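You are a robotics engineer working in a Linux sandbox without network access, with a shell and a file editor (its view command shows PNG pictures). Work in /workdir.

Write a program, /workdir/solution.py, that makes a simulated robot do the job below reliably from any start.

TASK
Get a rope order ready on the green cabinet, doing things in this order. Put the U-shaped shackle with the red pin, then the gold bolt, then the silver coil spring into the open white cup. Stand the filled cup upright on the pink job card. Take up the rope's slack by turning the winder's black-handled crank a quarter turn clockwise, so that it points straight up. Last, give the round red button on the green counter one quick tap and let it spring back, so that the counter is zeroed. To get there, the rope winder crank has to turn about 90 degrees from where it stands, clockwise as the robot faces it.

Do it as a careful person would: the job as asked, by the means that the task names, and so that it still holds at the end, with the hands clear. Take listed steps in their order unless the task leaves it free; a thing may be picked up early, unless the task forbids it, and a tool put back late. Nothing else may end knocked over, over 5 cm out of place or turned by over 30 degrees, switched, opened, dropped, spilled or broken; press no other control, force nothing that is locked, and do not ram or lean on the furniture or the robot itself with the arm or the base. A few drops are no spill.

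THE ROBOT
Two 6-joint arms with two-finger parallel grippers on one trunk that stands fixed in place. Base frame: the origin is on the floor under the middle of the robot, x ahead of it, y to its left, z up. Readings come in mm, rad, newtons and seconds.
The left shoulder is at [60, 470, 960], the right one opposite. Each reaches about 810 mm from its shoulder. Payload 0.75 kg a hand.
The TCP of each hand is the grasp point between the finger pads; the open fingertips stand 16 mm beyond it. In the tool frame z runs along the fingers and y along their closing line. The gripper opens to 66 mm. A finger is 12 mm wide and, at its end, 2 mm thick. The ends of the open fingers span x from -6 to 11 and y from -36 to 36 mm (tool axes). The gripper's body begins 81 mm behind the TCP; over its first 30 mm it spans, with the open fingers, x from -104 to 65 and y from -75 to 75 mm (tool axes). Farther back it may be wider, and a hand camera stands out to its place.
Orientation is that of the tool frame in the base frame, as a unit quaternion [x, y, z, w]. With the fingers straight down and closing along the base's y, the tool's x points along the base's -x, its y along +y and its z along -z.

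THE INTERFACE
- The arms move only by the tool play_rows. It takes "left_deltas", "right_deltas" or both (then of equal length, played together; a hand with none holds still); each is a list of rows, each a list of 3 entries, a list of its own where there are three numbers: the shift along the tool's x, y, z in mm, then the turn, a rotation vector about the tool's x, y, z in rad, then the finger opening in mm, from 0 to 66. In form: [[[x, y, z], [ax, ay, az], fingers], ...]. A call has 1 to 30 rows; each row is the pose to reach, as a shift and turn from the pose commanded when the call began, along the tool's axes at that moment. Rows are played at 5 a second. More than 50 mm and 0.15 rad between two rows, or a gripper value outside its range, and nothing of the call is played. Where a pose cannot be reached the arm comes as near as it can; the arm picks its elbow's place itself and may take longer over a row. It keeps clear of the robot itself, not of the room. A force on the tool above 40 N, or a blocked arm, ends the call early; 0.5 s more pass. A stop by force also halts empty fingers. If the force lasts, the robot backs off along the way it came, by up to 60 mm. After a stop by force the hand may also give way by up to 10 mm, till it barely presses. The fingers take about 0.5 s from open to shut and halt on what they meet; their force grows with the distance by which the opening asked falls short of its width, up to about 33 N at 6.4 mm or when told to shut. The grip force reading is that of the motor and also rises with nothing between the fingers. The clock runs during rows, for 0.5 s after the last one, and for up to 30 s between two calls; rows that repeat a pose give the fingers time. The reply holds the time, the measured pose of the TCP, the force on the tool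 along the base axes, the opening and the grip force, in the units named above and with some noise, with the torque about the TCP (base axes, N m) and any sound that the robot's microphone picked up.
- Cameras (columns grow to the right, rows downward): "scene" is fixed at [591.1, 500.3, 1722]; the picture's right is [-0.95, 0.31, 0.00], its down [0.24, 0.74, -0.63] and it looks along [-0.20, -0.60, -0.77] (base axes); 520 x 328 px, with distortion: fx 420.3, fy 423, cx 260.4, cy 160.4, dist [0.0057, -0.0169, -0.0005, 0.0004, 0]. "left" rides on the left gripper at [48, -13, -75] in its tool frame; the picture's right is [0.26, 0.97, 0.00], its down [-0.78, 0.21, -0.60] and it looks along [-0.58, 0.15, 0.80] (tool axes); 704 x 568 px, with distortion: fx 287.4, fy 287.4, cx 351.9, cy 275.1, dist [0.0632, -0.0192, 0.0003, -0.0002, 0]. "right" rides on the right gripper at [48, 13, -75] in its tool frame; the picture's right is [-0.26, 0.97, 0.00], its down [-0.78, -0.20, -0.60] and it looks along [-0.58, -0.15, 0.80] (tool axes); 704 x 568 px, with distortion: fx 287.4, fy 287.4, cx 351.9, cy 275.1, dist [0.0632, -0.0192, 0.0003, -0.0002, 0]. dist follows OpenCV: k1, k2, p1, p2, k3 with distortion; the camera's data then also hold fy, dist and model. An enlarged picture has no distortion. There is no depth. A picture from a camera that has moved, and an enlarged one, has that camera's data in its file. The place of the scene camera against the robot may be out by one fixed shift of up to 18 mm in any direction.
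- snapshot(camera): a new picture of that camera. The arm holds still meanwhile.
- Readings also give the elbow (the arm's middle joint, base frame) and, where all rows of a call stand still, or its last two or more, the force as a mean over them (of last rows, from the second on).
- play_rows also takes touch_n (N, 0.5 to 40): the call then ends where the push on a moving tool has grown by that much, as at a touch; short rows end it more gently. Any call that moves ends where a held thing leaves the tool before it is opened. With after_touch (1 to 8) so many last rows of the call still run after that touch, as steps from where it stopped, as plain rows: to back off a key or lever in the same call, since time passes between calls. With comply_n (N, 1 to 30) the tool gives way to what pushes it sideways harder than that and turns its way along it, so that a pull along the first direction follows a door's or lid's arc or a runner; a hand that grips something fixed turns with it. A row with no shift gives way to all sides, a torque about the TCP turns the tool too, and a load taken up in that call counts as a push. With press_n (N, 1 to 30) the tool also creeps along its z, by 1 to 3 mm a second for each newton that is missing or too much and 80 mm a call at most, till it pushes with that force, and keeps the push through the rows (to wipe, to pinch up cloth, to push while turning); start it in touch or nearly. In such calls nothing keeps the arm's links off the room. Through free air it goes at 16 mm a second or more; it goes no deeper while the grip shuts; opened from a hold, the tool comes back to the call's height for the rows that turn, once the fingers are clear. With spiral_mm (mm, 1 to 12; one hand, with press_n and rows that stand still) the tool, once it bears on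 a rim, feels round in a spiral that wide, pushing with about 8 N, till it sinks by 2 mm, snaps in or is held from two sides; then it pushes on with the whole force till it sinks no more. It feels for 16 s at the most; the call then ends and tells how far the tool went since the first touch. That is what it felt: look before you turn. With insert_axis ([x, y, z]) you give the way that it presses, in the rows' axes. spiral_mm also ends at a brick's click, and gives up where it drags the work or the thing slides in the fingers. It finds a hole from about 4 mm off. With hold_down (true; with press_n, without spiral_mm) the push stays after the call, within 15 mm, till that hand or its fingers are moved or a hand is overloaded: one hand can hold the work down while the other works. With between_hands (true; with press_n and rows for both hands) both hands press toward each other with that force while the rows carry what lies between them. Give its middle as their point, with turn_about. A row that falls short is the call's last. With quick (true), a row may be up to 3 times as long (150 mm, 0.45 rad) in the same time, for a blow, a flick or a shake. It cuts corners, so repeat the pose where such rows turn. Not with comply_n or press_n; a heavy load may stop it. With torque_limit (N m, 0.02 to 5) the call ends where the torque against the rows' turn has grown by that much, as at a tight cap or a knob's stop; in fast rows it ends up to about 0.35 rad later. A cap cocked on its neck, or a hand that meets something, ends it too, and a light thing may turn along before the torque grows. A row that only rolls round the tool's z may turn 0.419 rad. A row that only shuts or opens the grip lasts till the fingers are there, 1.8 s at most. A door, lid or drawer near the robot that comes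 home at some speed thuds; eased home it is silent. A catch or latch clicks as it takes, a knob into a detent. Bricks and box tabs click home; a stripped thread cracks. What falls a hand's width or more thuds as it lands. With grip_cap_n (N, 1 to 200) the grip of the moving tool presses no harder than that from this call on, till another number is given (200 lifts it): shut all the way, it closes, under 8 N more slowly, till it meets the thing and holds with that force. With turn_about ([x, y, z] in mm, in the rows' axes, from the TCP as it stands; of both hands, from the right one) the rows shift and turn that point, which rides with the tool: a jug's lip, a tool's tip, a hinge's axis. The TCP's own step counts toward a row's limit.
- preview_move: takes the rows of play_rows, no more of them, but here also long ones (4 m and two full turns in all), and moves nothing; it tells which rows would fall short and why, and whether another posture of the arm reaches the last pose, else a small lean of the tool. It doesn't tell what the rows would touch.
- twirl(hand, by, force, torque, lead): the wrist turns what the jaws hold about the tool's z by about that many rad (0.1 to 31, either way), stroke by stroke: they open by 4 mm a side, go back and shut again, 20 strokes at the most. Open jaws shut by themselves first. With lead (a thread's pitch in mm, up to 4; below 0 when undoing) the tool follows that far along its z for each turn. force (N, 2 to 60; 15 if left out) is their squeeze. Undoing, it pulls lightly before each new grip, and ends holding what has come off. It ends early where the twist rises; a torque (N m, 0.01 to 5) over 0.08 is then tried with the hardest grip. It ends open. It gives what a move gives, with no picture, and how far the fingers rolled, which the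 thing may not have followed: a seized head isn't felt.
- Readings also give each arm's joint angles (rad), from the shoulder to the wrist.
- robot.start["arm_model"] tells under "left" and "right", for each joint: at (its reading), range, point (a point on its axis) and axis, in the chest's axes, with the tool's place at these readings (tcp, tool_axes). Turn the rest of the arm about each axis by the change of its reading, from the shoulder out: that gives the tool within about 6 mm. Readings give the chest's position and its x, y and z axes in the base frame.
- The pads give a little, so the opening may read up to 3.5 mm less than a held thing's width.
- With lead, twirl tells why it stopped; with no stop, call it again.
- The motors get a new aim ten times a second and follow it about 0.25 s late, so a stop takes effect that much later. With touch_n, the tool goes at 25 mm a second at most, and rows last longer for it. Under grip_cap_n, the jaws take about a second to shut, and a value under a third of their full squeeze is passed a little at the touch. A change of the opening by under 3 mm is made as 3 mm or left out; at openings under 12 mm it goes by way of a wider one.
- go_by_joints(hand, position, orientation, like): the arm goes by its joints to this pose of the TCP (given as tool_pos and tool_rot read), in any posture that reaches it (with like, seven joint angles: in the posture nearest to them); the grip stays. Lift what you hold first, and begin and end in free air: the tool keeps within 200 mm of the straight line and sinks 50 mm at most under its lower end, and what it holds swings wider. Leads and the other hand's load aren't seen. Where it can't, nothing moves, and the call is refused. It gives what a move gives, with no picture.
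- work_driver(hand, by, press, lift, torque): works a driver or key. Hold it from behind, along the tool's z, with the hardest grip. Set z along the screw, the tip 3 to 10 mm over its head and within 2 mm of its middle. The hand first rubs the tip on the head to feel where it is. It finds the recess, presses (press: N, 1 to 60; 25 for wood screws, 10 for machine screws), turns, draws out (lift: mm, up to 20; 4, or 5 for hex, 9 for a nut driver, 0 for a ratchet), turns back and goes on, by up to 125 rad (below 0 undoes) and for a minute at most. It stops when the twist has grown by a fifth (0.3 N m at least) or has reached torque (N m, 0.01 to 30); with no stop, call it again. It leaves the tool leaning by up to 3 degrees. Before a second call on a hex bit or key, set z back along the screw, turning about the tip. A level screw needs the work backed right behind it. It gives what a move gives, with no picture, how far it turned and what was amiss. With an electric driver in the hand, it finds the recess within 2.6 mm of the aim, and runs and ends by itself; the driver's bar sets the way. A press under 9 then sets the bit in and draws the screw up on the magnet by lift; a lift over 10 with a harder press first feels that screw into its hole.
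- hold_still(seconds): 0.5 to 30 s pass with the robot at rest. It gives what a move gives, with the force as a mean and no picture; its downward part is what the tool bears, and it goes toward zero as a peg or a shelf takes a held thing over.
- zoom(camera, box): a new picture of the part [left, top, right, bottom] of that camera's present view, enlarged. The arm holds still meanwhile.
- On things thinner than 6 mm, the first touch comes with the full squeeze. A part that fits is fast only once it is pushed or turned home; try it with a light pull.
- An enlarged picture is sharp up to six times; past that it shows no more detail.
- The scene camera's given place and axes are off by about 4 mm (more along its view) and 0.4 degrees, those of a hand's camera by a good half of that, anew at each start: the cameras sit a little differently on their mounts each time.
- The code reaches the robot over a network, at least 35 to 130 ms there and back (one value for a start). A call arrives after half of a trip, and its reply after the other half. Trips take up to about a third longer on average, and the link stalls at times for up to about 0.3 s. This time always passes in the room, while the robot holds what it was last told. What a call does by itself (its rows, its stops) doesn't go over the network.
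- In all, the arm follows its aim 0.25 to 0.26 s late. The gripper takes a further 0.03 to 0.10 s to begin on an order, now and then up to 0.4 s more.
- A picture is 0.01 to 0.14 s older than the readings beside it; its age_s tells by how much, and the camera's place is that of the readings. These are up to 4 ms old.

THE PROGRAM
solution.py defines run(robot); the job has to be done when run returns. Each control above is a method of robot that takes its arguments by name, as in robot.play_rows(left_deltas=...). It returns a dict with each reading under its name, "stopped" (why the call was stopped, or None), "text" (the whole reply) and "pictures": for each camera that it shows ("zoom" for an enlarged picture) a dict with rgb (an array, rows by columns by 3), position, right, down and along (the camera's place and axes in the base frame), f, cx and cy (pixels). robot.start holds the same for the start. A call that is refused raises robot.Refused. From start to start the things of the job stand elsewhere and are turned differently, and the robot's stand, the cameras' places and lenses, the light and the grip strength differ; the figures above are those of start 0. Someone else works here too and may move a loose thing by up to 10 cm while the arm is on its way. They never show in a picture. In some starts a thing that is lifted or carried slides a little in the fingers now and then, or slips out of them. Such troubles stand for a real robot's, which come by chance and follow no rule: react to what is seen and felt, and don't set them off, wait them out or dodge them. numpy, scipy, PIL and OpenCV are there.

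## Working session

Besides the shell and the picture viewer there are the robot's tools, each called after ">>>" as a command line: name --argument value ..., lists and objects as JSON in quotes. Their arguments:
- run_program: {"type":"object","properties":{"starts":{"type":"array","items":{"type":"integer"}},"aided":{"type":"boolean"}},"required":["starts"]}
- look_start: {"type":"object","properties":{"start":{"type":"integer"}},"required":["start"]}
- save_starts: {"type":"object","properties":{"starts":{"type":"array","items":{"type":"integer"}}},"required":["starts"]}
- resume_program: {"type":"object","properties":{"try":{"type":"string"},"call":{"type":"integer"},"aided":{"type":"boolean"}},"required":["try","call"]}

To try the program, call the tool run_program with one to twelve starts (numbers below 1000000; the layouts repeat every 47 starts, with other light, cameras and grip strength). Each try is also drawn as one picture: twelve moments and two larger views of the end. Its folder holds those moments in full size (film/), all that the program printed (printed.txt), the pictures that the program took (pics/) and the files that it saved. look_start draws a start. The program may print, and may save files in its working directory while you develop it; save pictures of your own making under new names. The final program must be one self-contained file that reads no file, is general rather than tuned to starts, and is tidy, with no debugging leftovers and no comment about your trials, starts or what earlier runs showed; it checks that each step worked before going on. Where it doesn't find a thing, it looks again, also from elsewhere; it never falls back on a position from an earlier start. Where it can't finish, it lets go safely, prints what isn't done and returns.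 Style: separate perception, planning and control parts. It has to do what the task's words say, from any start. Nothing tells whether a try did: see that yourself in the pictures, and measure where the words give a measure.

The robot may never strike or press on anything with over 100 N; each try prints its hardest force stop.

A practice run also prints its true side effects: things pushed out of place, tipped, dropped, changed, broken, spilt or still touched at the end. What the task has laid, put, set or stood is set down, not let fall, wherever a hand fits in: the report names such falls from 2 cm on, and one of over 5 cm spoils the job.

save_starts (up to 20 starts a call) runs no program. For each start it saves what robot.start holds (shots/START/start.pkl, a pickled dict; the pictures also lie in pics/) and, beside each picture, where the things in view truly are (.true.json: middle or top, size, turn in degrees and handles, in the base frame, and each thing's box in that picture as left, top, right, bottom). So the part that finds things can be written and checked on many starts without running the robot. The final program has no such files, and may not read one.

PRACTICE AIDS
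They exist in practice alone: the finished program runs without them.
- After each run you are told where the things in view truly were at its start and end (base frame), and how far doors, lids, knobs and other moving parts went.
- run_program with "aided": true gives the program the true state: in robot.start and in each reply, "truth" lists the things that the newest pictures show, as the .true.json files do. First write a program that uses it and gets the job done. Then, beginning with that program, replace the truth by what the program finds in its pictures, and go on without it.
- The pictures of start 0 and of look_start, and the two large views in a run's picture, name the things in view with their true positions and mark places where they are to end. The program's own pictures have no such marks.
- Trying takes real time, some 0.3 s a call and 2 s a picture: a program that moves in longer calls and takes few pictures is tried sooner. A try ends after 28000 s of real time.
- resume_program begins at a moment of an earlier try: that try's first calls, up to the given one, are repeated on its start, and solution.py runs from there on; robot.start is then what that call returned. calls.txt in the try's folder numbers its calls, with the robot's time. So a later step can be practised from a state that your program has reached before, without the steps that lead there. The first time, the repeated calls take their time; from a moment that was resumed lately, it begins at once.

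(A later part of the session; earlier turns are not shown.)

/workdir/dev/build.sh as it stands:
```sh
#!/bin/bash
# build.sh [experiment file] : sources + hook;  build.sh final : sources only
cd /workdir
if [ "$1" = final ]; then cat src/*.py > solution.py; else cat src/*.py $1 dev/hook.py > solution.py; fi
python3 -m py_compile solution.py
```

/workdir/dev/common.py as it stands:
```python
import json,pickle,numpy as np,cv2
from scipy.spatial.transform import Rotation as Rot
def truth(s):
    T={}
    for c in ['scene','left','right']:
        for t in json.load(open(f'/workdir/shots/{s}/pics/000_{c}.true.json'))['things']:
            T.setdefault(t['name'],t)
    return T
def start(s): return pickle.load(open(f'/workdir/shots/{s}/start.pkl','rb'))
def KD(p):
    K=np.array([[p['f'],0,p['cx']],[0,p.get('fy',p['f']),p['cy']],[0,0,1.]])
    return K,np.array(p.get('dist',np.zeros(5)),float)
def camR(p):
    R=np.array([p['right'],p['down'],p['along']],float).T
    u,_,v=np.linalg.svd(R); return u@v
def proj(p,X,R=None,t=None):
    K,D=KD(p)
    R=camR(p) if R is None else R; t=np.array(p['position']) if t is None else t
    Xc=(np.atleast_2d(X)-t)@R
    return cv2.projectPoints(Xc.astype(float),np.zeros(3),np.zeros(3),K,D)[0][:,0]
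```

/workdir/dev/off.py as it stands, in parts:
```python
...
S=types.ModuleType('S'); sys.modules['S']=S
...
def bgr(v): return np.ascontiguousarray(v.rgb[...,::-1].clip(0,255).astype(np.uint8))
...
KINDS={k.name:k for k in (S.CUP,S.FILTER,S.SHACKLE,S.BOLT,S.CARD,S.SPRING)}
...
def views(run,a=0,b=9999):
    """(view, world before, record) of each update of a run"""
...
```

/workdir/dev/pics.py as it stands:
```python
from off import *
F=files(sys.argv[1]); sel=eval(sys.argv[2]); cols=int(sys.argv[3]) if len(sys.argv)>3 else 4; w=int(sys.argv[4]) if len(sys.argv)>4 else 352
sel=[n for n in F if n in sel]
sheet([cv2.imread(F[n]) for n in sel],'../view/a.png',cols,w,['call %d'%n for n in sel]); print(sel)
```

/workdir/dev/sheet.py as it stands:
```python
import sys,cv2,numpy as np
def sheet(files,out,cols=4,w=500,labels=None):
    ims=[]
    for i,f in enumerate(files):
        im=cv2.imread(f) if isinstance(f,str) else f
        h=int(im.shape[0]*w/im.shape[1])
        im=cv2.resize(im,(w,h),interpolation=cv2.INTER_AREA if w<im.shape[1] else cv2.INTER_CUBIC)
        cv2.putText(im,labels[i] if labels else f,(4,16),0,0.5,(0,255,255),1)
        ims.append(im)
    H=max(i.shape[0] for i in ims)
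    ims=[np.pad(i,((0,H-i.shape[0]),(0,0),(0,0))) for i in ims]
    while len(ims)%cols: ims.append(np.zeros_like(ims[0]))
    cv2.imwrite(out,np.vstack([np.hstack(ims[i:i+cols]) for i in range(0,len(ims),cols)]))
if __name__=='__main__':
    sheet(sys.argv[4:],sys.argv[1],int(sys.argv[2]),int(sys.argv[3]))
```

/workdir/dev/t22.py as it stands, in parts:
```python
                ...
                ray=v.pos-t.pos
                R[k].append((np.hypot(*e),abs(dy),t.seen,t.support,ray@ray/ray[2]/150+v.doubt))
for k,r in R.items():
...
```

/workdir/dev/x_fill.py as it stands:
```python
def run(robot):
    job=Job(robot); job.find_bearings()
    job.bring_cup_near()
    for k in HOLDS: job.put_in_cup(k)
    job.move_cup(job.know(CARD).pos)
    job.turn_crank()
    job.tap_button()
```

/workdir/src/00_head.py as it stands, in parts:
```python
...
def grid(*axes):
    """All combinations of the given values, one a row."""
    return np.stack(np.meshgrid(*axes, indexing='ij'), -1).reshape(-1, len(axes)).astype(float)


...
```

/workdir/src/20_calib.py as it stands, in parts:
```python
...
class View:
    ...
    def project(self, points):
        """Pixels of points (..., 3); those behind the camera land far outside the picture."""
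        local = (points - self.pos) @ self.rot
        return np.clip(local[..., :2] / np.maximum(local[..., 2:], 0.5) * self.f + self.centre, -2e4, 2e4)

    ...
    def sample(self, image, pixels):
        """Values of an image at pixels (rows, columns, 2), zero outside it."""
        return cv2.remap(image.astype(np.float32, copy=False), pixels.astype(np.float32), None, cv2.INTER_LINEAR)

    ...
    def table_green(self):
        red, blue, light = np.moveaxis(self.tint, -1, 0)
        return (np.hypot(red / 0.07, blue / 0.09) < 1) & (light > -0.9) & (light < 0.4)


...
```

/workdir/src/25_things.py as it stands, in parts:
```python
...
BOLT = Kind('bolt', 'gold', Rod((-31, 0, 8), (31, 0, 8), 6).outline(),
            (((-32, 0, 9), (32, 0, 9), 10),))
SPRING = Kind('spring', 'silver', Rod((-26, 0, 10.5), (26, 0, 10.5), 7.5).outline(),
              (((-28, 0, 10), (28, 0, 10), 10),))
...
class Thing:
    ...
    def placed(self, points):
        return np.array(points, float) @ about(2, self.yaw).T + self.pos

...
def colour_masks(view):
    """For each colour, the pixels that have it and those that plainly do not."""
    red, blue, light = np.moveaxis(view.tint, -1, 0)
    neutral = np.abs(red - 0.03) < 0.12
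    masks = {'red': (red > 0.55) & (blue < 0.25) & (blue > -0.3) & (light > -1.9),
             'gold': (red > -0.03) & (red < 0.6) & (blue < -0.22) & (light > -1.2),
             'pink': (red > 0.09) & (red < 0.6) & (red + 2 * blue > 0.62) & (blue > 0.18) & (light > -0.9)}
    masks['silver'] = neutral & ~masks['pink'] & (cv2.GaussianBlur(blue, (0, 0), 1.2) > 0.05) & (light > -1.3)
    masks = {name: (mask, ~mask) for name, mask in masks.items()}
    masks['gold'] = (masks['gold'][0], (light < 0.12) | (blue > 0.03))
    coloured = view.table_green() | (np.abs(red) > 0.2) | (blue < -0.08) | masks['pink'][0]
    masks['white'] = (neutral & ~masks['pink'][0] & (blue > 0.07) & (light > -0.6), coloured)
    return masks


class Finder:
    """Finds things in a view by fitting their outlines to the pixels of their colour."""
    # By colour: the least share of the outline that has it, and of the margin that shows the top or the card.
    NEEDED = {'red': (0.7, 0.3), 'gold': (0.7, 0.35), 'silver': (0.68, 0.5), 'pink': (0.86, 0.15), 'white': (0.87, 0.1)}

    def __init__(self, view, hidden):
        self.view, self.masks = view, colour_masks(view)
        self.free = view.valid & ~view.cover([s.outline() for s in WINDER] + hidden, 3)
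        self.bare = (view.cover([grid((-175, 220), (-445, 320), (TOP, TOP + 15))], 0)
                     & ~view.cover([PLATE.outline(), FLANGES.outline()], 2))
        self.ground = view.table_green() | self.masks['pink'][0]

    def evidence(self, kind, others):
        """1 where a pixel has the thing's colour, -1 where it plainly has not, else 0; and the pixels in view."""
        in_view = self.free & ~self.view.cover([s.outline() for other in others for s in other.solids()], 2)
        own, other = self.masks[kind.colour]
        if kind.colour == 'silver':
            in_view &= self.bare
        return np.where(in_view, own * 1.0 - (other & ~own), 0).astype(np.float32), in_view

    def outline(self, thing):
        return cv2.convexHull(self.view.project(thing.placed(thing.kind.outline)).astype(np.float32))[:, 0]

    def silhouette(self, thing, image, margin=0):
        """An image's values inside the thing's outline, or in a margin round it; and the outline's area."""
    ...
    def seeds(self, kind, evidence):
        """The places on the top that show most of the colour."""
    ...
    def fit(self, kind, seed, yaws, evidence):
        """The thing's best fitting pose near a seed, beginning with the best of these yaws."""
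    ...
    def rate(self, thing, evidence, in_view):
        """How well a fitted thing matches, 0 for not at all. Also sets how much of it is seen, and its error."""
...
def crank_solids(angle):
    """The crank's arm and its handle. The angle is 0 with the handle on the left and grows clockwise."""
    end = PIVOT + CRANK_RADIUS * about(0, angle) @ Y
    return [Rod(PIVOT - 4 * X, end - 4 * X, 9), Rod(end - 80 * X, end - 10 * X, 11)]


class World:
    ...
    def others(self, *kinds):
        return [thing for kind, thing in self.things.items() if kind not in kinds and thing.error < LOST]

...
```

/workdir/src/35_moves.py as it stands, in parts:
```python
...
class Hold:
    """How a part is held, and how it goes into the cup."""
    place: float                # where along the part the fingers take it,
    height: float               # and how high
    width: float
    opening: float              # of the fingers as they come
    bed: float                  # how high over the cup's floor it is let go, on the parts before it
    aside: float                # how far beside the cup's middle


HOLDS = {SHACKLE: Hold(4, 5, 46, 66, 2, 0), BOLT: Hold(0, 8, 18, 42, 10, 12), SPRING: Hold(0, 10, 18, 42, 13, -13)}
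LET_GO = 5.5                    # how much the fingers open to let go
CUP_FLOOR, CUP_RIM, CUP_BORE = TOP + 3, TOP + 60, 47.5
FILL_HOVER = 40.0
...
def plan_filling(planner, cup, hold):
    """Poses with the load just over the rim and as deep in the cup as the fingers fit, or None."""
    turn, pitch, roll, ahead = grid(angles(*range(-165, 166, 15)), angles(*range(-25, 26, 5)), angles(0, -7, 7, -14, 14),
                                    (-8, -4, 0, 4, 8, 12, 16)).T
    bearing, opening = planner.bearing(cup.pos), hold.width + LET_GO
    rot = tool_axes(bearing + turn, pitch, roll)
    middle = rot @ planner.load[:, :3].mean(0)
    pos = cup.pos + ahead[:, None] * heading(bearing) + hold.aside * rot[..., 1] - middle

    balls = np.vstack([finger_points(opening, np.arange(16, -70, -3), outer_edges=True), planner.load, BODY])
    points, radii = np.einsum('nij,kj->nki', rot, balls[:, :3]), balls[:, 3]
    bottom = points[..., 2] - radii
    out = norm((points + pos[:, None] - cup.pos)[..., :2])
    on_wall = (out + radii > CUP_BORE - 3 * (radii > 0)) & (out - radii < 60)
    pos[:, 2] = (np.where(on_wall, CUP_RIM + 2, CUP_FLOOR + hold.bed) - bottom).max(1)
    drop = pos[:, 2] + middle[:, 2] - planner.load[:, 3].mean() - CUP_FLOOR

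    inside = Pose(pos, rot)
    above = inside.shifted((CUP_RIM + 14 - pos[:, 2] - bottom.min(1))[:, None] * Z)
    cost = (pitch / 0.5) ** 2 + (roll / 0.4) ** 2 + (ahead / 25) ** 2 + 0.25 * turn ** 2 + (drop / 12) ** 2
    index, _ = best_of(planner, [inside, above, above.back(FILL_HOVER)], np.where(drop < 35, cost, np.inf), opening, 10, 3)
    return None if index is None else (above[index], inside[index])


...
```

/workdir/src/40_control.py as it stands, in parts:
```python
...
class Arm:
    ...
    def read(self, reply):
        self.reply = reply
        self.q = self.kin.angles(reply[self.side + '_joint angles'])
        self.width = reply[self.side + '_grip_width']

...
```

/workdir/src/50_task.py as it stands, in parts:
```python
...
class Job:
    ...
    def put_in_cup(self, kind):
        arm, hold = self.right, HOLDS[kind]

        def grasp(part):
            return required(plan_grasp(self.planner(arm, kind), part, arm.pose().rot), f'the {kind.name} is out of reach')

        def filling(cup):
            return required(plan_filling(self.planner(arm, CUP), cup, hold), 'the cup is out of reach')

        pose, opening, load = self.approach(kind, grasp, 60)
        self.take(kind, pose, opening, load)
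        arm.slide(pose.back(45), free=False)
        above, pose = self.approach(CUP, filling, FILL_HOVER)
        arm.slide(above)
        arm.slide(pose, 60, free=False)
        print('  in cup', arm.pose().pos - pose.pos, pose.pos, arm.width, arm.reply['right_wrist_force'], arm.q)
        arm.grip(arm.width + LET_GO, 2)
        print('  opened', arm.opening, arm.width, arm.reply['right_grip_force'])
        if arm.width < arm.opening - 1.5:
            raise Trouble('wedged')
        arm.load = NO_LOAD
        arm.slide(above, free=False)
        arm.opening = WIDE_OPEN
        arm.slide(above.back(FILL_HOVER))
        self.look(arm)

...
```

```bash
cd /workdir && python3 - <<'EOF'
p='src/35_moves.py'; s=open(p).read()
s=s.replace("TOP + 60, 47.5","TOP + 60, 49.5").replace("CUP_BORE - 3 * (radii > 0)","CUP_BORE - 5 * (radii > 0)").replace("CUP_RIM + 2, CUP_FLOOR + hold.bed","CUP_RIM + 2, CUP_FLOOR + hold.bed")
s=s.replace("np.arange(16, -70, -3)","np.arange(16, -66, -2)")
s=s.replace('''    opening: float              # of the fingers as they come
''','''    opening: float              # of the fingers as they come
    let_go: float               # how much they open to let go
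''')
s=s.replace("Hold(4, 5, 46, 66, 2, 0), BOLT: Hold(0, 8, 18, 42, 10, 12), SPRING: Hold(0, 10, 18, 42, 13, -13)","Hold(4, 5, 46, 66, 4.5, 2, 0), BOLT: Hold(0, 8, 18, 42, 8, 10, 12),\n         SPRING: Hold(0, 10, 18, 42, 8, 13, -13)")
import re
s=re.sub(r"LET_GO = .*\n","",s).replace("hold.width + LET_GO","hold.width + hold.let_go").replace("(drop / 12) ** 2","(drop / 10) ** 2")
open(p,'w').write(s)
p='src/50_task.py'; s=open(p).read()
s=s.replace("arm.width + LET_GO","arm.width + hold.let_go").replace("< 610","< 600")
open(p,'w').write(s)
EOF
dev/build.sh dev/x_fill.py; cd dev; python3 t19.py "[8,12,16,24,36,1]"
```

```text
 8 | t 0 r  0 s -29 o66 fill t20 r  0 s   0 dr22 q0.93 | t 0 r  0 s -16 o42 fill t17 r 14 s  45 dr14 q0.85 | t10 r  0 s  64 o42 fill t21 r -7 s -17 dr17 q0.98 d589 | pinch t11 r -5 s -47 0.8s
12 | t 0 r  0 s  56 o66 fill t 5 r  0 s  -0 dr12 q0.95 | t 0 r  0 s -16 o42 fill t 9 r  7 s  29 dr12 q1.06 | t30 r  0 s   1 o42 fill t26 r -7 s  27 dr15 q1.39 d535 | pinch t 5 r  5 s  34 0.7s
16 | t 0 r  0 s -39 o66 fill t 5 r  0 s -47 dr15 q0.94 | t 0 r  0 s -31 o42 fill t 9 r  7 s  45 dr12 q1.07 | t10 r  0 s -25 o42 fill t10 r  0 s  32 dr14 q1.09 d535 | pinch t 5 r  5 s  26 0.7s
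24 | t 0 r  0 s  82 o66 fill t 5 r  0 s  -0 dr12 q1.16 | t 0 r  0 s  57 o42 fill t 0 r  0 s   1 dr10 q1.08 | t 0 r  0 s 102 o42 fill t 0 r  0 s  -1 dr14 q1.08 d505 | pinch t 5 r  5 s  11 0.7s
36 | t 0 r  0 s  84 o66 fill t25 r  0 s   0 dr17 q0.94 | t 0 r  0 s  41 o42 fill t20 r 14 s  29 dr16 q0.88 | t30 r  0 s  -9 o42 fill t26 r -7 s  24 dr15 q1.01 d594 | pinch t11 r -5 s -48 0.7s
 1 | t 0 r  0 s  39 o66 fill t10 r  0 s  -0 dr17 q0.80 | t 0 r  0 s  78 o42 fill t17 r 14 s  45 dr14 q1.02 | t 0 r  0 s  90 o42 fill t12 r -7 s -14 dr17 q0.91 d569 | pinch t11 r  5 s  26 0.7s
```

>>> run_program --starts '[0]'

```text
start 0: the program crashed; ended at 93 s after 76 calls; force stops 0; side effects: bench bolt is still touched; picture: runs/013_start0/film.png
truly, at the start (base frame, mm): shackle middle [440.0, -313.0, 885.0], turned -47.0 degrees; stain cup middle [682.0, -168.0, 910.0], turned 93.0 degrees; hex bolt middle [448.0, -235.0, 891.0], turned -24.0 degrees; coil spring middle [498.0, -103.0, 889.0], turned 3.0 degrees; index card middle [595.0, -354.0, 881.0], turned -91.0 degrees; rope winder crank middle [584.0, 12.0, 1050.0], turned to 90.0 degrees (shut 0.0, open 360.0); counter reset button middle [511.0, 195.0, 935.0], slid to -0.0 (shut 0.0, open 6.0); rope reel middle [630.0, 200.0, 1180.0], turned to 55.8 degrees (shut 0.0, open 360.0); stock spares drawer middle [462.0, -293.0, 778.0], slid to 0.0 (shut 0.0, open 288.0); stock pliers drawer middle [462.0, 193.0, 778.0], slid to 0.0 (shut 0.0, open 288.0); screwdriver middle [461.0, 44.0, 746.0], turned 0.0 degrees; carburetor middle [417.0, -348.0, 763.0], turned -84.0 degrees; stock drivers drawer middle [462.0, -50.0, 778.0], slid to 0.0 (shut 0.0, open 288.0); screwdriver middle [497.0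, -101.0, 746.0], turned 21.0 degrees
truly, at the end (base frame, mm): shackle middle [585.0, -220.0, 889.0], turned 25.0 degrees; stain cup middle [578.0, -223.0, 910.0], turned 96.0 degrees; hex bolt middle [570.0, -219.0, 1009.0], turned -21.0 degrees; coil spring middle [498.0, -103.0, 889.0], turned 3.0 degrees; index card middle [595.0, -354.0, 881.0], turned -91.0 degrees; rope winder crank middle [584.0, 12.0, 1050.0], turned to 90.0 degrees (shut 0.0, open 360.0); counter reset button middle [511.0, 195.0, 935.0], slid to -0.0 (shut 0.0, open 6.0); new oil filter middle [713.0, -300.0, 918.0], turned -90.0 degrees; stock spares drawer middle [462.0, -293.0, 778.0], slid to 0.0 (shut 0.0, open 288.0); stock drivers drawer middle [462.0, -50.0, 778.0], slid to 0.0 (shut 0.0, open 288.0); screwdriver middle [497.0, -101.0, 746.0], turned 21.0 degrees; carburetor middle [417.0, -348.0, 763.0], turned -84.0 degrees; rope reel middle [630.0, 200.0, 1180.0], turned to 55.8 degrees (shut 0.0, open 360.0); stock pliers drawer middle [462.0, 193.0, 778.0], slid to 0.0 (shut 0.0, open 288.0); nut bin middle [600.0, -600.0, 917.0], turned -90.0 degrees; stock brushes drawer middle [462.0, -293.0, 641.0], slid to 0.0 (shut 0.0, open 288.0)
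truly, parts that move: rope winder crank turns from 0 (shut) to 360 (open) degrees: 90 at the start, 90 to 90 on the way, 90 at the end; counter reset button slides from 0 (shut) to 6 (open) mm: -0 at the start, -0 to -0 on the way, -0 at the end; rope reel turns from 0 (shut) to 360 (open) degrees: 55.8 at the start, 55.8 to 55.8 on the way, 55.8 at the end; stock spares drawer slides from 0 (shut) to 288 (open) mm: 0 at the start, 0 to 0 on the way, 0 at the end; stock pliers drawer slides from 0 (shut) to 288 (open) mm: 0 at the start, 0 to 0 on the way, 0 at the end; stock drivers drawer slides from 0 (shut) to 288 (open) mm: 0 at the start, 0 to 0 on the way, 0 at the end; stock brushes drawer slides from 0 (shut) to 288 (open) mm: 0 at the start, 0 to 0 on the way, 0 at the end; stock sprockets drawer slides from 0 (shut) to 288 (open) mm: 0 at the start, 0 to 0 on the way, 0 at the end
cup to [  57. -234.  880.] from [ 163.  -177.5  880. ]
  at cup [ 2.5 -1.5 -0.5] [-26.5, -13.4, -3.2] [ 0.5  0.8  0.9  0.3  0.8 -0.5]
  width 4.2 33.3 [ 2.   0.8 -0.3]
  stood [ 1.9 -0.  -0.5] 3.8 [4.1, 1.9, 9.0] [ 0.5  0.4  1.7  0.4  0.5 -0.7]
  cup [(array([  58. , -232.5,  880. ]), 3, 1), (array([  75. , -364.5,  880. ]), 4, 1)]
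  at shackle [-0.3 -0.2 -0.6] [3.3, 1.4, 7.3] [ 0.4  0.3  1.7 -0.   1.1  1.2]
  width 46.2 33.7 [-0.3 -0.2 -0.6]
  in cup [-0.2  0.4 -1.4] [  68.1 -227.6  914.1] 46.2 [4.6, 2.3, 5.5] [ 0.5  0.7  1.  -0.   1.2  0.1]
  opened 50.7 50.8 0.0
  at bolt [0.6 1.5 0.1] [-3.7, -1.5, 6.5] [ 0.5  0.4  1.5 -0.   1.2  1. ]
  width 18.2 33.2 [0.  1.6 0.1]
Traceback (most recent call last):
  File "solution.py", line 1463, in run
    try: _run(_Proxy(robot))
         ~~~~^^^^^^^^^^^^^^^
  File "solution.py", line 1424, in run
    for k in HOLDS: job.put_in_cup(k)
                    ~~~~~~~~~~~~~~^^^
  File "solution.py", line 1309, in put_in_cup
    above, pose = self.approach(CUP, filling, FILL_HOVER)
                  ~~~~~~~~~~~~~^^^^^^^^^^^^^^^^^^^^^^^^^^
  File "solution.py", line 1278, in approach
    raise Trouble(f'the {kind.name} is not seen from near by')
<run_path>.Trouble: the cup is not seen from near by
```

```bash
cd /workdir/dev && cat > dbg.py <<'EOF'
from off import *
run=sys.argv[1]; kind=KINDS[sys.argv[2]]; sel=eval(sys.argv[3]); ims=[]; names=[]
for v,W,d in views(run):
    if v.call not in sel: continue
    F=S.Finder(v,d['hidden']+[s.outline() for s in S.crank_solids(W.crank)]); ev,iv=F.evidence(kind,W.others(kind)); old=W.things.get(kind)
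    yaws=[0] if kind.round else np.arange(0,np.pi,0.3); T=[F.fit(kind,s,yaws,ev) for s in F.seeds(kind,ev)]
    if old: T.append(F.fit(kind,old.placed(kind.outline.mean(0)),[old.yaw],ev))
    im=bgr(v); m=im.copy(); m[ev>0]=m[ev>0]*0.5+(0,127,0); m[ev<0]=m[ev<0]*0.5+(0,0,100); m[~iv]//=3
    print('call',v.call,'old',old and (old.pos[:2],round(old.error)),'doubt %.1f'%v.doubt,'->',kind.name in d['in_sight'])
    for t in T:
        r=F.rate(t,ev,iv); ins,area=F.silhouette(t,ev); mg=int(np.sqrt(area)/6)+3; ar=F.silhouette(t,ev,mg)[0]
        print('   ',t.pos[:2],'yaw %.0f rate %.2f seen %.2f err %.1f fill %.2f spill %.2f gr %.2f hits %.2f'%(np.degrees(t.yaw),r,t.seen,t.error,(ins>0).sum()/max(1,(ins!=0).sum()),(ar>0).sum()/max(1,(ar!=0).sum()),F.silhouette(t,F.ground,mg)[0].mean(),(ins>0).sum()/area/max(t.seen,.01)))
        cv2.polylines(m,[F.outline(t).astype(np.int32)],True,(255,255,0),1)
    ims+=[im,m]; names+=['call %d'%v.call,'']
sheet(ims,'../view/a.png',int(os.environ.get('C',4)),int(os.environ.get('P',400)),names)
EOF
python3 dbg.py 013_start0 cup "range(44,66)"
```

```text
call 47 old (array([  58. , -232.5]), 3) doubt 0.6 -> True
    [  57.5 -233. ] yaw 0 rate 0.77 seen 0.87 err 3.4 fill 0.88 spill 0.02 gr 0.85 hits 0.80
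    [  57.5 -233. ] yaw 0 rate 0.77 seen 0.87 err 3.4 fill 0.88 spill 0.02 gr 0.85 hits 0.80
call 50 old (array([  57.5, -233. ]), 3) doubt 0.7 -> True
    [  60. -233.] yaw 0 rate 0.58 seen 0.34 err 8.1 fill 0.99 spill 0.00 gr 0.35 hits 0.99
    [  60. -233.] yaw 0 rate 0.58 seen 0.34 err 8.1 fill 0.99 spill 0.00 gr 0.35 hits 0.99
call 58 old (array([  57.5, -233. ]), 3) doubt 0.6 -> False
    [  57.5 -233.5] yaw 0 rate 0.00 seen 0.56 err 4.6 fill 0.76 spill 0.01 gr 0.72 hits 0.60
    [  57.5 -233.5] yaw 0 rate 0.00 seen 0.56 err 4.6 fill 0.76 spill 0.01 gr 0.72 hits 0.60
call 61 old (array([  57.5, -233. ]), 20) doubt 0.6 -> True
    [  60. -232.] yaw 0 rate 0.46 seen 0.25 err 9.8 fill 0.93 spill 0.01 gr 0.65 hits 0.89
    [  60. -232.] yaw 0 rate 0.46 seen 0.25 err 9.8 fill 0.93 spill 0.01 gr 0.65 hits 0.89
call 64 old (array([  60., -232.]), 10) doubt 0.6 -> False
    [  57.5 -233. ] yaw 0 rate 0.00 seen 0.57 err 4.5 fill 0.78 spill 0.01 gr 0.74 hits 0.61
    [  57.5 -233. ] yaw 0 rate 0.00 seen 0.57 err 4.5 fill 0.78 spill 0.01 gr 0.74 hits 0.61
```

View /workdir/view/a.png

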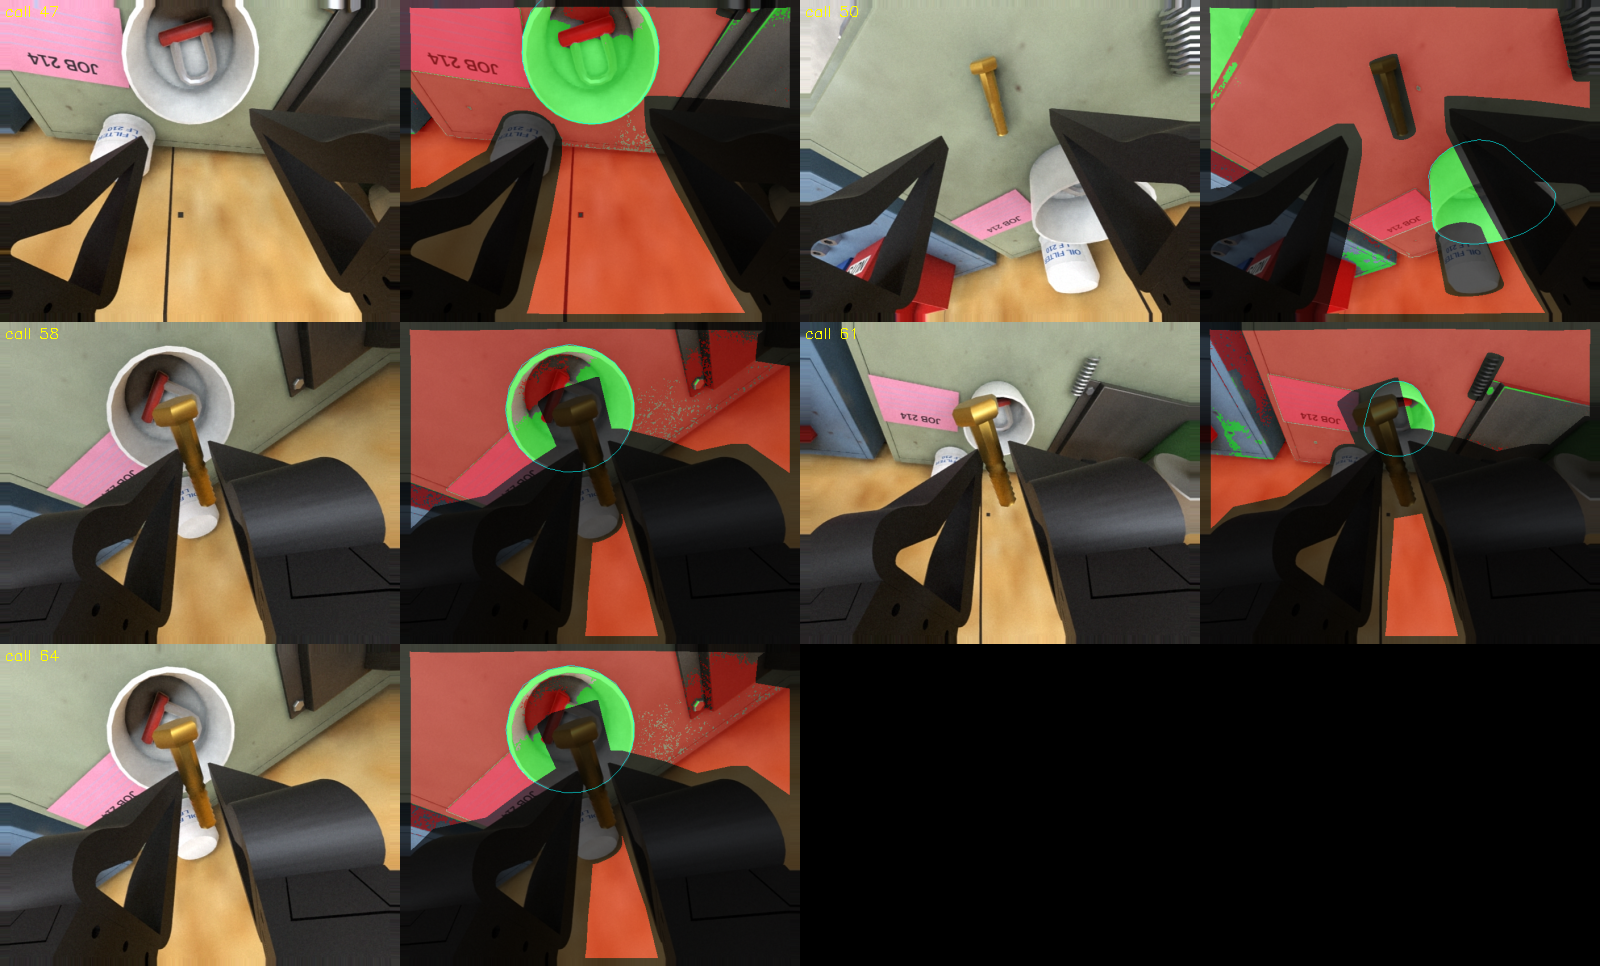

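```bash
cd /workdir && python3 - <<'EOF'
p='src/25_things.py'; s=open(p).read()
s=s.replace("""    coloured = view.table_green() | (np.abs(red) > 0.2) | (blue < -0.08) | masks['pink'][0]
""","""    coloured = ((np.abs(red) > 0.2) | (blue < -0.08)) & (light > -0.45) & ~masks['red'][0]
    coloured |= view.table_green() | masks['pink'][0]
""").replace("'white': (0.87, 0.1)","'white': (0.82, 0.1)")
open(p,'w').write(s)
EOF
cd dev; python3 dbg.py 013_start0 cup "range(44,66)" | grep -v "^call" | uniq; python3 t22.py 2>&1 | tail -1; sed -i 's/t.support,/F.support(t,F.evidence(k,[o for kk,o in known.items() if kk is not k])[0]),/' t22.py; python3 t22.py | head -18; cd ..; dev/build.sh dev/x_fill.py
```

```text
    [  57.5 -233. ] yaw 0 rate 0.89 seen 0.87 err 3.4 fill 1.00 spill 0.02 gr 0.85 hits 0.80
    [  60. -233.] yaw 0 rate 0.58 seen 0.34 err 9.9 fill 0.99 spill 0.00 gr 0.35 hits 0.99
    [  57.5 -233.5] yaw 0 rate 0.72 seen 0.56 err 4.6 fill 0.98 spill 0.01 gr 0.72 hits 0.60
    [  60. -232.] yaw 0 rate 0.48 seen 0.25 err 9.8 fill 0.99 spill 0.01 gr 0.65 hits 0.89
    [  57.5 -233. ] yaw 0 rate 0.73 seen 0.57 err 4.5 fill 0.98 spill 0.01 gr 0.74 hits 0.61
AttributeError: 'Thing' object has no attribute 'support'
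cup
  sup 0.00 n  4 err [ 6.2 34.8 46.2] yaw [0. 0. 0.] seen [0.34 0.41 0.72] base 5.0
  sup 0.01 n  4 err [ 2.8 12.9 17. ] yaw [0. 0. 0.] seen [0.23 0.33 0.53] base 11.8
  sup 0.02 n 10 err [3.3 4.8 5.7] yaw [0. 0. 0.] seen [0.21 0.46 0.71] base 5.0
  sup 0.04 n 11 err [ 2.1  6.3 13. ] yaw [0. 0. 0.] seen [0.23 0.48 0.77] base 5.5
  sup 0.07 n 26 err [ 2.5  5.4 13. ] yaw [0. 0. 0.] seen [0.27 0.55 0.79] base 5.2
  sup 0.12 n 43 err [ 2.2  5.4 15. ] yaw [0. 0. 0.] seen [0.2  0.72 1.  ] base 5.3
  sup 0.20 n 66 err [ 2.1  3.9 13. ] yaw [0. 0. 0.] seen [0.46 1.   1.  ] base 4.6
oil filter
  sup 0.02 n  4 err [1.  1.3 1.4] yaw [0. 0. 0.] seen [0.28 0.47 0.7 ] base 6.1
  sup 0.04 n  3 err [2.  4.  4.5] yaw [0. 0. 0.] seen [0.3  0.3  0.42] base 5.0
  sup 0.07 n 16 err [2.2 4.9 8.5] yaw [0. 0. 0.] seen [0.25 0.49 0.74] base 4.8
  sup 0.12 n 34 err [ 2.2  6.6 19. ] yaw [0. 0. 0.] seen [0.28 0.58 0.97] base 4.7
  sup 0.20 n 74 err [ 2.1  4.1 18. ] yaw [0. 0. 0.] seen [0.43 1.   1.  ] base 4.8
shackle
  sup 0.00 n  2 err [2.  2.2 2.3] yaw [0. 0. 0.] seen [0.39 0.56 0.73] base 2.8
  sup 0.04 n 13 err [ 2.2 12.8 14.9] yaw [1. 2. 3.] seen [0.25 0.44 0.68] base 8.6
  sup 0.07 n 16 err [ 1.3  2.7 22.8] yaw [ 0.  3. 36.] seen [0.31 0.72 1.  ] base 3.9
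```

>>> run_program --starts '[0]'

```text
start 0: the program ran to its end; ended at 180 s after 140 calls; force stops 0; side effects: none; picture: runs/014_start0/film.png
truly, at the start (base frame, mm): shackle middle [440.0, -313.0, 885.0], turned -47.0 degrees; stain cup middle [682.0, -168.0, 910.0], turned 93.0 degrees; hex bolt middle [448.0, -235.0, 891.0], turned -24.0 degrees; coil spring middle [498.0, -103.0, 889.0], turned 3.0 degrees; index card middle [595.0, -354.0, 881.0], turned -91.0 degrees; rope winder crank middle [584.0, 12.0, 1050.0], turned to 90.0 degrees (shut 0.0, open 360.0); counter reset button middle [511.0, 195.0, 935.0], slid to -0.0 (shut 0.0, open 6.0); rope reel middle [630.0, 200.0, 1180.0], turned to 55.8 degrees (shut 0.0, open 360.0); stock spares drawer middle [462.0, -293.0, 778.0], slid to 0.0 (shut 0.0, open 288.0); stock pliers drawer middle [462.0, 193.0, 778.0], slid to 0.0 (shut 0.0, open 288.0); screwdriver middle [461.0, 44.0, 746.0], turned 0.0 degrees; carburetor middle [417.0, -348.0, 763.0], turned -84.0 degrees; stock drivers drawer middle [462.0, -50.0, 778.0], slid to 0.0 (shut 0.0, open 288.0); screwdriver middle [497.0, -101.0, 746.0], turned 21.0 degrees
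truly, at the end (base frame, mm): shackle middle [598.0, -355.0, 892.0], turned 9.0 degrees; stain cup middle [593.0, -354.0, 912.0], turned 82.0 degrees; hex bolt middle [602.0, -344.0, 908.0], turned -32.0 degrees; coil spring middle [593.0, -375.0, 912.0], turned 82.0 degrees; index card middle [597.0, -355.0, 881.0], turned -91.0 degrees; rope winder crank middle [584.0, 10.0, 1052.0], turned to 179.1 degrees (shut 0.0, open 360.0); counter reset button middle [511.0, 195.0, 935.0], slid to -0.0 (shut 0.0, open 6.0); hex nut middle [456.0, -612.0, 886.0], turned -81.0 degrees; rope reel middle [630.0, 200.0, 1180.0], turned to 111.1 degrees (shut 0.0, open 360.0); hex nut middle [420.0, -650.0, 886.0], turned -108.0 degrees; stock spares drawer middle [462.0, -293.0, 778.0], slid to 0.0 (shut 0.0, open 288.0); stock pliers drawer middle [462.0, 193.0, 778.0], slid to 0.0 (shut 0.0, open 288.0); hex nut middle [460.0, -678.0, 886.0], turned -70.0 degrees; nut bin middle [600.0, -600.0, 917.0], turned -90.0 degrees; stock bits drawer middle [462.0, -607.0, 778.0], slid to 0.0 (shut 0.0, open 288.0); new oil filter middle [713.0, -300.0, 918.0], turned -90.0 degrees
truly, parts that move: rope winder crank turns from 0 (shut) to 360 (open) degrees: 90 at the start, 90 to 179.1 on the way, 179.1 at the end; counter reset button slides from 0 (shut) to 6 (open) mm: -0 at the start, -0 to -0 on the way, -0 at the end; rope reel turns from 0 (shut) to 360 (open) degrees: 55.8 at the start, 55.8 to 111.1 on the way, 111.1 at the end; stock spares drawer slides from 0 (shut) to 288 (open) mm: 0 at the start, 0 to 0 on the way, 0 at the end; stock pliers drawer slides from 0 (shut) to 288 (open) mm: 0 at the start, 0 to 0 on the way, 0 at the end; stock drivers drawer slides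 from 0 (shut) to 288 (open) mm: 0 at the start, 0 to 0 on the way, 0 at the end; stock brushes drawer slides from 0 (shut) to 288 (open) mm: 0 at the start, 0 to 0 on the way, 0 at the end; stock sprockets drawer slides from 0 (shut) to 288 (open) mm: 0 at the start, 0 to 0 on the way, 0 at the end
cup to [  57. -234.  880.] from [ 163.5 -177.5  880. ]
  at cup [ 2.1 -0.5 -0.2] [-25.1, -13.0, -2.6] [ 0.5  0.8  0.9  0.3  0.8 -0.5]
  width 4.2 32.9 [ 3.1 -0.6 -0.9]
  stood [ 1.4 -0.3 -0.4] 4.2 [5.3, 1.2, 8.9] [ 0.5  0.4  1.7  0.4  0.5 -0.7]
  cup [(array([  57.5, -232.5,  880. ]), 3, 1), (array([  74.5, -364.5,  880. ]), 4, 1)]
  at shackle [ 0.1 -0.  -0.4] [3.5, 0.0, 8.5] [ 0.4  0.3  1.7 -0.   1.1  1.2]
  width 45.8 32.2 [ 1.1  0.1 -0.4]
  in cup [-1.2  1.9 -1.9] [  67.6 -227.6  914.1] 45.8 [4.3, 2.8, 6.3] [ 0.5  0.7  1.  -0.   1.2  0.1]
  opened 50.3 50.0 0.2
  at bolt [-1.3  0.4  1. ] [3.4, 2.8, 6.3] [ 0.5  0.4  1.5 -0.   1.2  1. ]
  width 18.2 33.2 [-1.4 -0.1 -0.5]
  in cup [ 0.5 -1.   1.1] [  59.8 -225.8  913.9] 18.2 [9.7, 5.3, 11.2] [0.4 0.6 1.1 0.  1.1 0.8]
  opened 26.2 26.2 0.1
  at spring [-0.7  1.2  0.7] [3.5, 2.0, 6.1] [0.7 0.7 1.1 0.  1.1 0.7]
  width 17.8 33.2 [-1.   1.   0.1]
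  in cup [ 4.9 -1.6 17.9] [  59.  -235.1  921.7] 17.8 [14.0, 7.0, 22.0] [ 0.5  0.6  1.1 -0.1  1.1 -0.7]
  opened 25.8 26.2 0.1
  at cup [ 1. -1. -0.] [5.3, 2.5, 6.8] [ 0.5  0.6  1.1  0.   1.2 -0.5]
  width 1.8 32.8 [-0.6 -0.7 -1.4]
  stood [ 1.3 -0.9  0.8] 1.8 [11.2, 4.0, 11.8] [ 0.3  0.5  1.3  0.   1.2 -0.5]
  cup [(array([  75., -365.,  880.]), 3, np.float64(0.96)), (array([  75. , -365.5,  880. ]), 8, np.float64(0.58))]
  at crank [ 1.1 -0.4 -0.3] [-10.3, 17.2, 0.7] [-1.1  0.6  1.4  1.6  1.4 -0.4]
  width 21.7 [ 1.6 -1.3  0.1]
  turned 20.0 [ 1.7 -0.3 -1.7] [19.6  0.1  0.1] [0.7, 1.4, -8.9] [-0.12, 0.09, -0.29] 21.7
  turned 45.0 [ 0.8  0.4 -2.7] [44.5  0.2 -0.1] [-6.5, 15.7, -0.4] [-0.26, 0.03, 0.41] 21.7
  turned 70.0 [ 1.4  1.7 -2.2] [69.5  0.3  0.2] [-7.6, 14.0, 0.4] [-0.19, 0.18, 0.58] 21.7
  turned 90.0 [ 1.5  1.2 -1.5] [89.9  0.2  0.2] [-9.5, 16.4, -0.2] [-0.14, -0.04, 0.63] 21.7
  before tap [-13.7   0.3   0.9] [-8.9, 10.2, 2.3]
   [call 136: heard: click]
  after tap [-28.8  -0.3  -2.5] ght_grip_force: 0.1
right_joint angles: [0.36, -0.269, 0.0, 1.679, -0.021, 1.728, 0.066]
right_elbow: [39.1, -478.0, 1264.9]
left joints allow a turn about the tool's z of: [5.061, -0.873]
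chest position: [-0.1, 0.0, 959.9]
chest axes: [[1.0, 0.0, 0.0], [0.0, 1.0, 0.0], [0.0, 0.0, 1.0]]
heard: click
```

View /workdir/runs/014_start0/film.png

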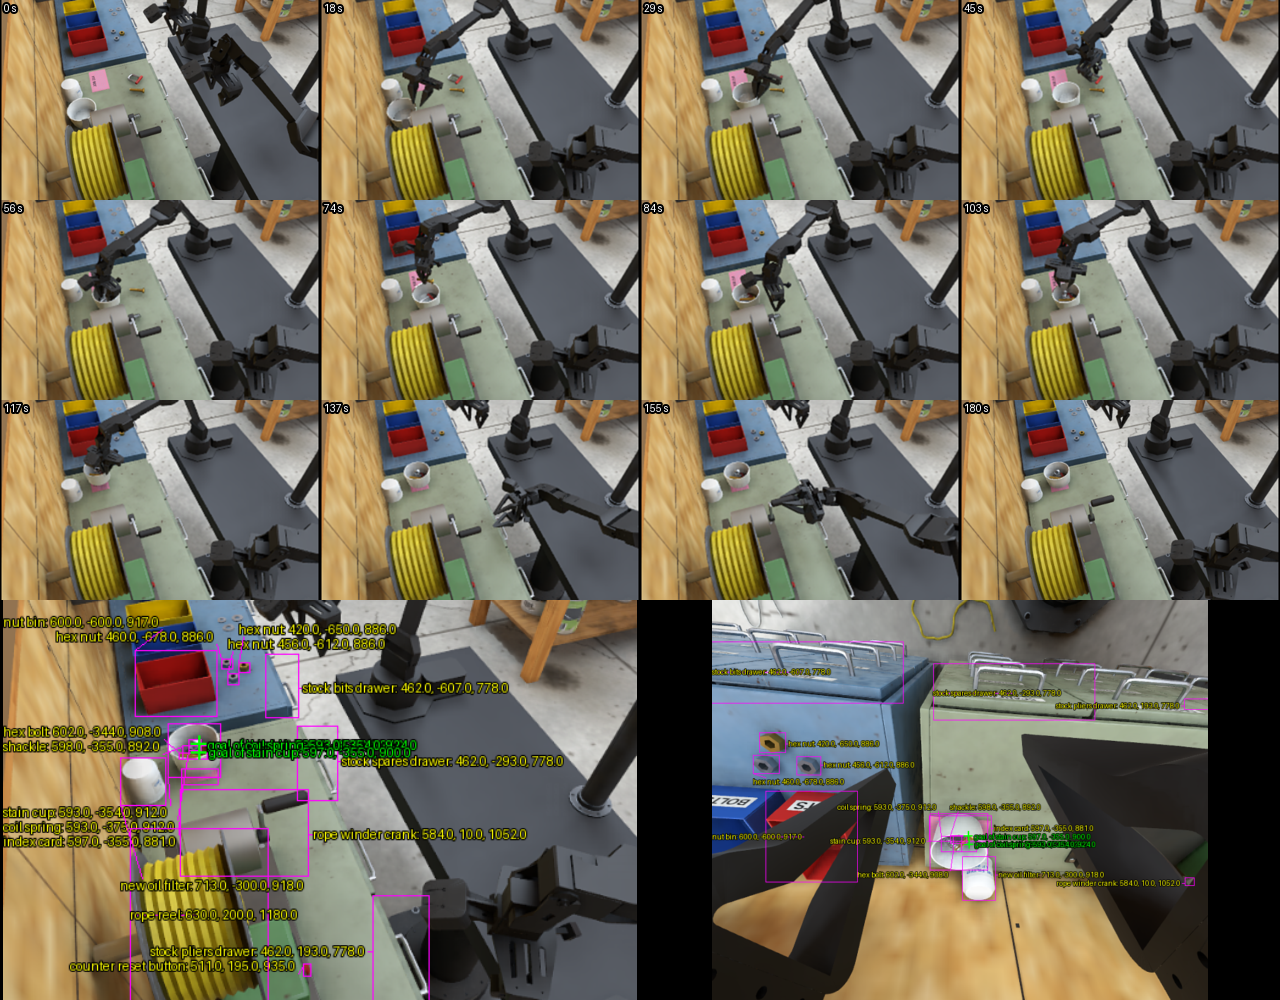

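```bash
cd /workdir/dev; python3 pics.py 014_start0 "range(60,141)" 5 376
```

```text
[66, 69, 77, 84, 87, 95, 101, 105, 108, 111, 116, 122, 127, 131, 135, 139]
```

View /workdir/view/a.png

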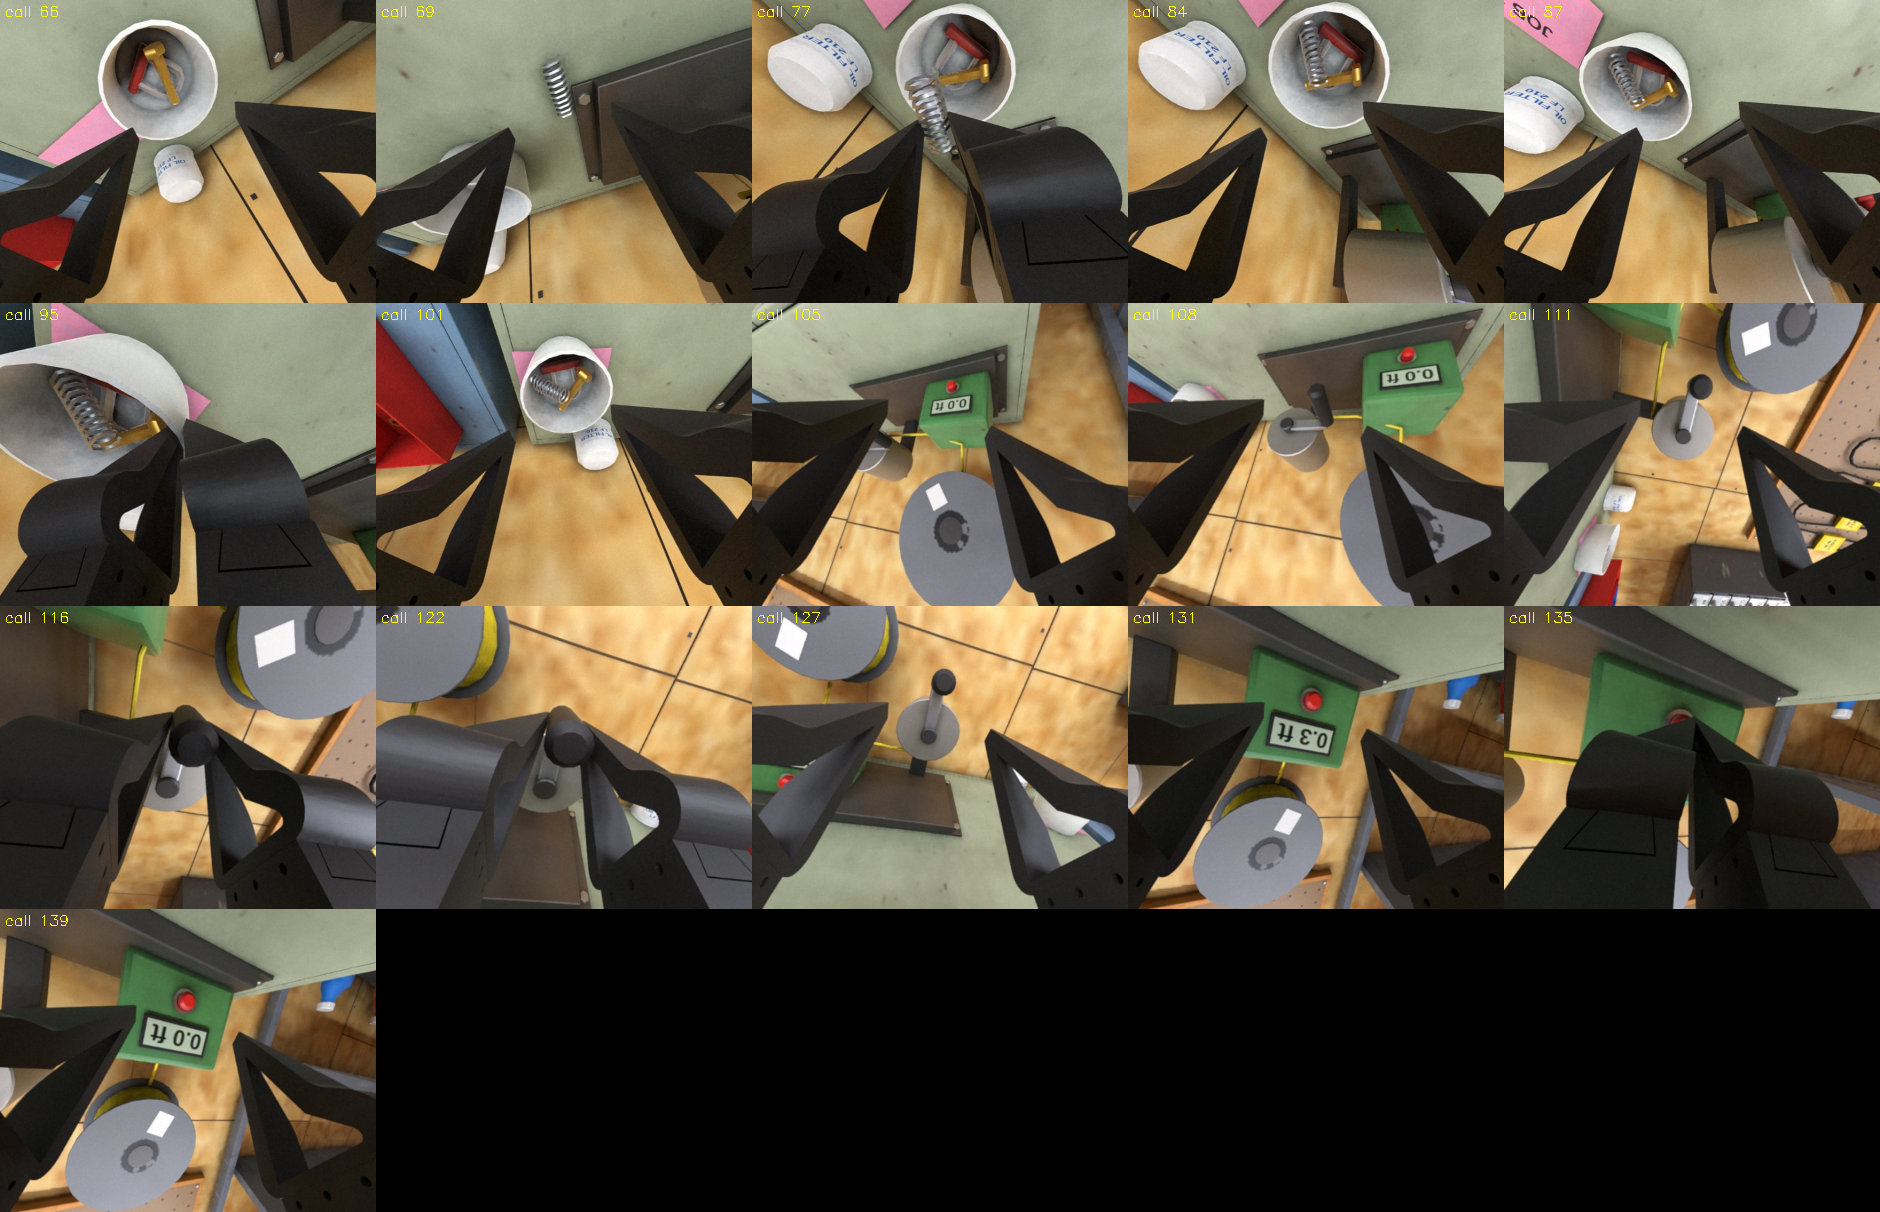

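```bash
cd /workdir/dev && cat > t23.py <<'EOF'
from off import *
ims=[]
for v,W,d in views('014_start0'):
    if v.call in (105,108,131,139):
        g=S.grid([-1],np.arange(250,120,-.333),np.arange(1010,900,-.333)).reshape(391,-1,3).transpose(1,0,2)
        im=v.sample(v.rgb,v.project(g))[...,::-1].astype(np.uint8).copy()
        for y in range(120,251,10): cv2.line(im,((250-y)*3,0),((250-y)*3,6),(0,0,255))
        for z in range(900,1011,10): cv2.line(im,(0,(1010-z)*3),(6,(1010-z)*3),(0,0,255))
        ims.append(im)
ims2=[]
for v,W,d in views('014_start0'):
    if v.call in (47,66,84,101):
        c=d['after']['cup'][0]; g=(S.grid(np.arange(-55,55,1/3),np.arange(-55,55,1/3),[25])+c).reshape(330,330,3)
        ims2.append(np.pad(v.sample(v.rgb,v.project(g))[...,::-1].astype(np.uint8),((0,1),(0,61),(0,0))))
print([i.shape for i in ims+ims2])
cv2.imwrite('../view/a.png',np.vstack([np.hstack(ims),np.hstack(ims2)]))
EOF
python3 t23.py
```

```text
[(331, 391, 3), (331, 391, 3), (331, 391, 3), (331, 391, 3), (331, 391, 3), (331, 391, 3), (331, 391, 3), (331, 391, 3)]
```

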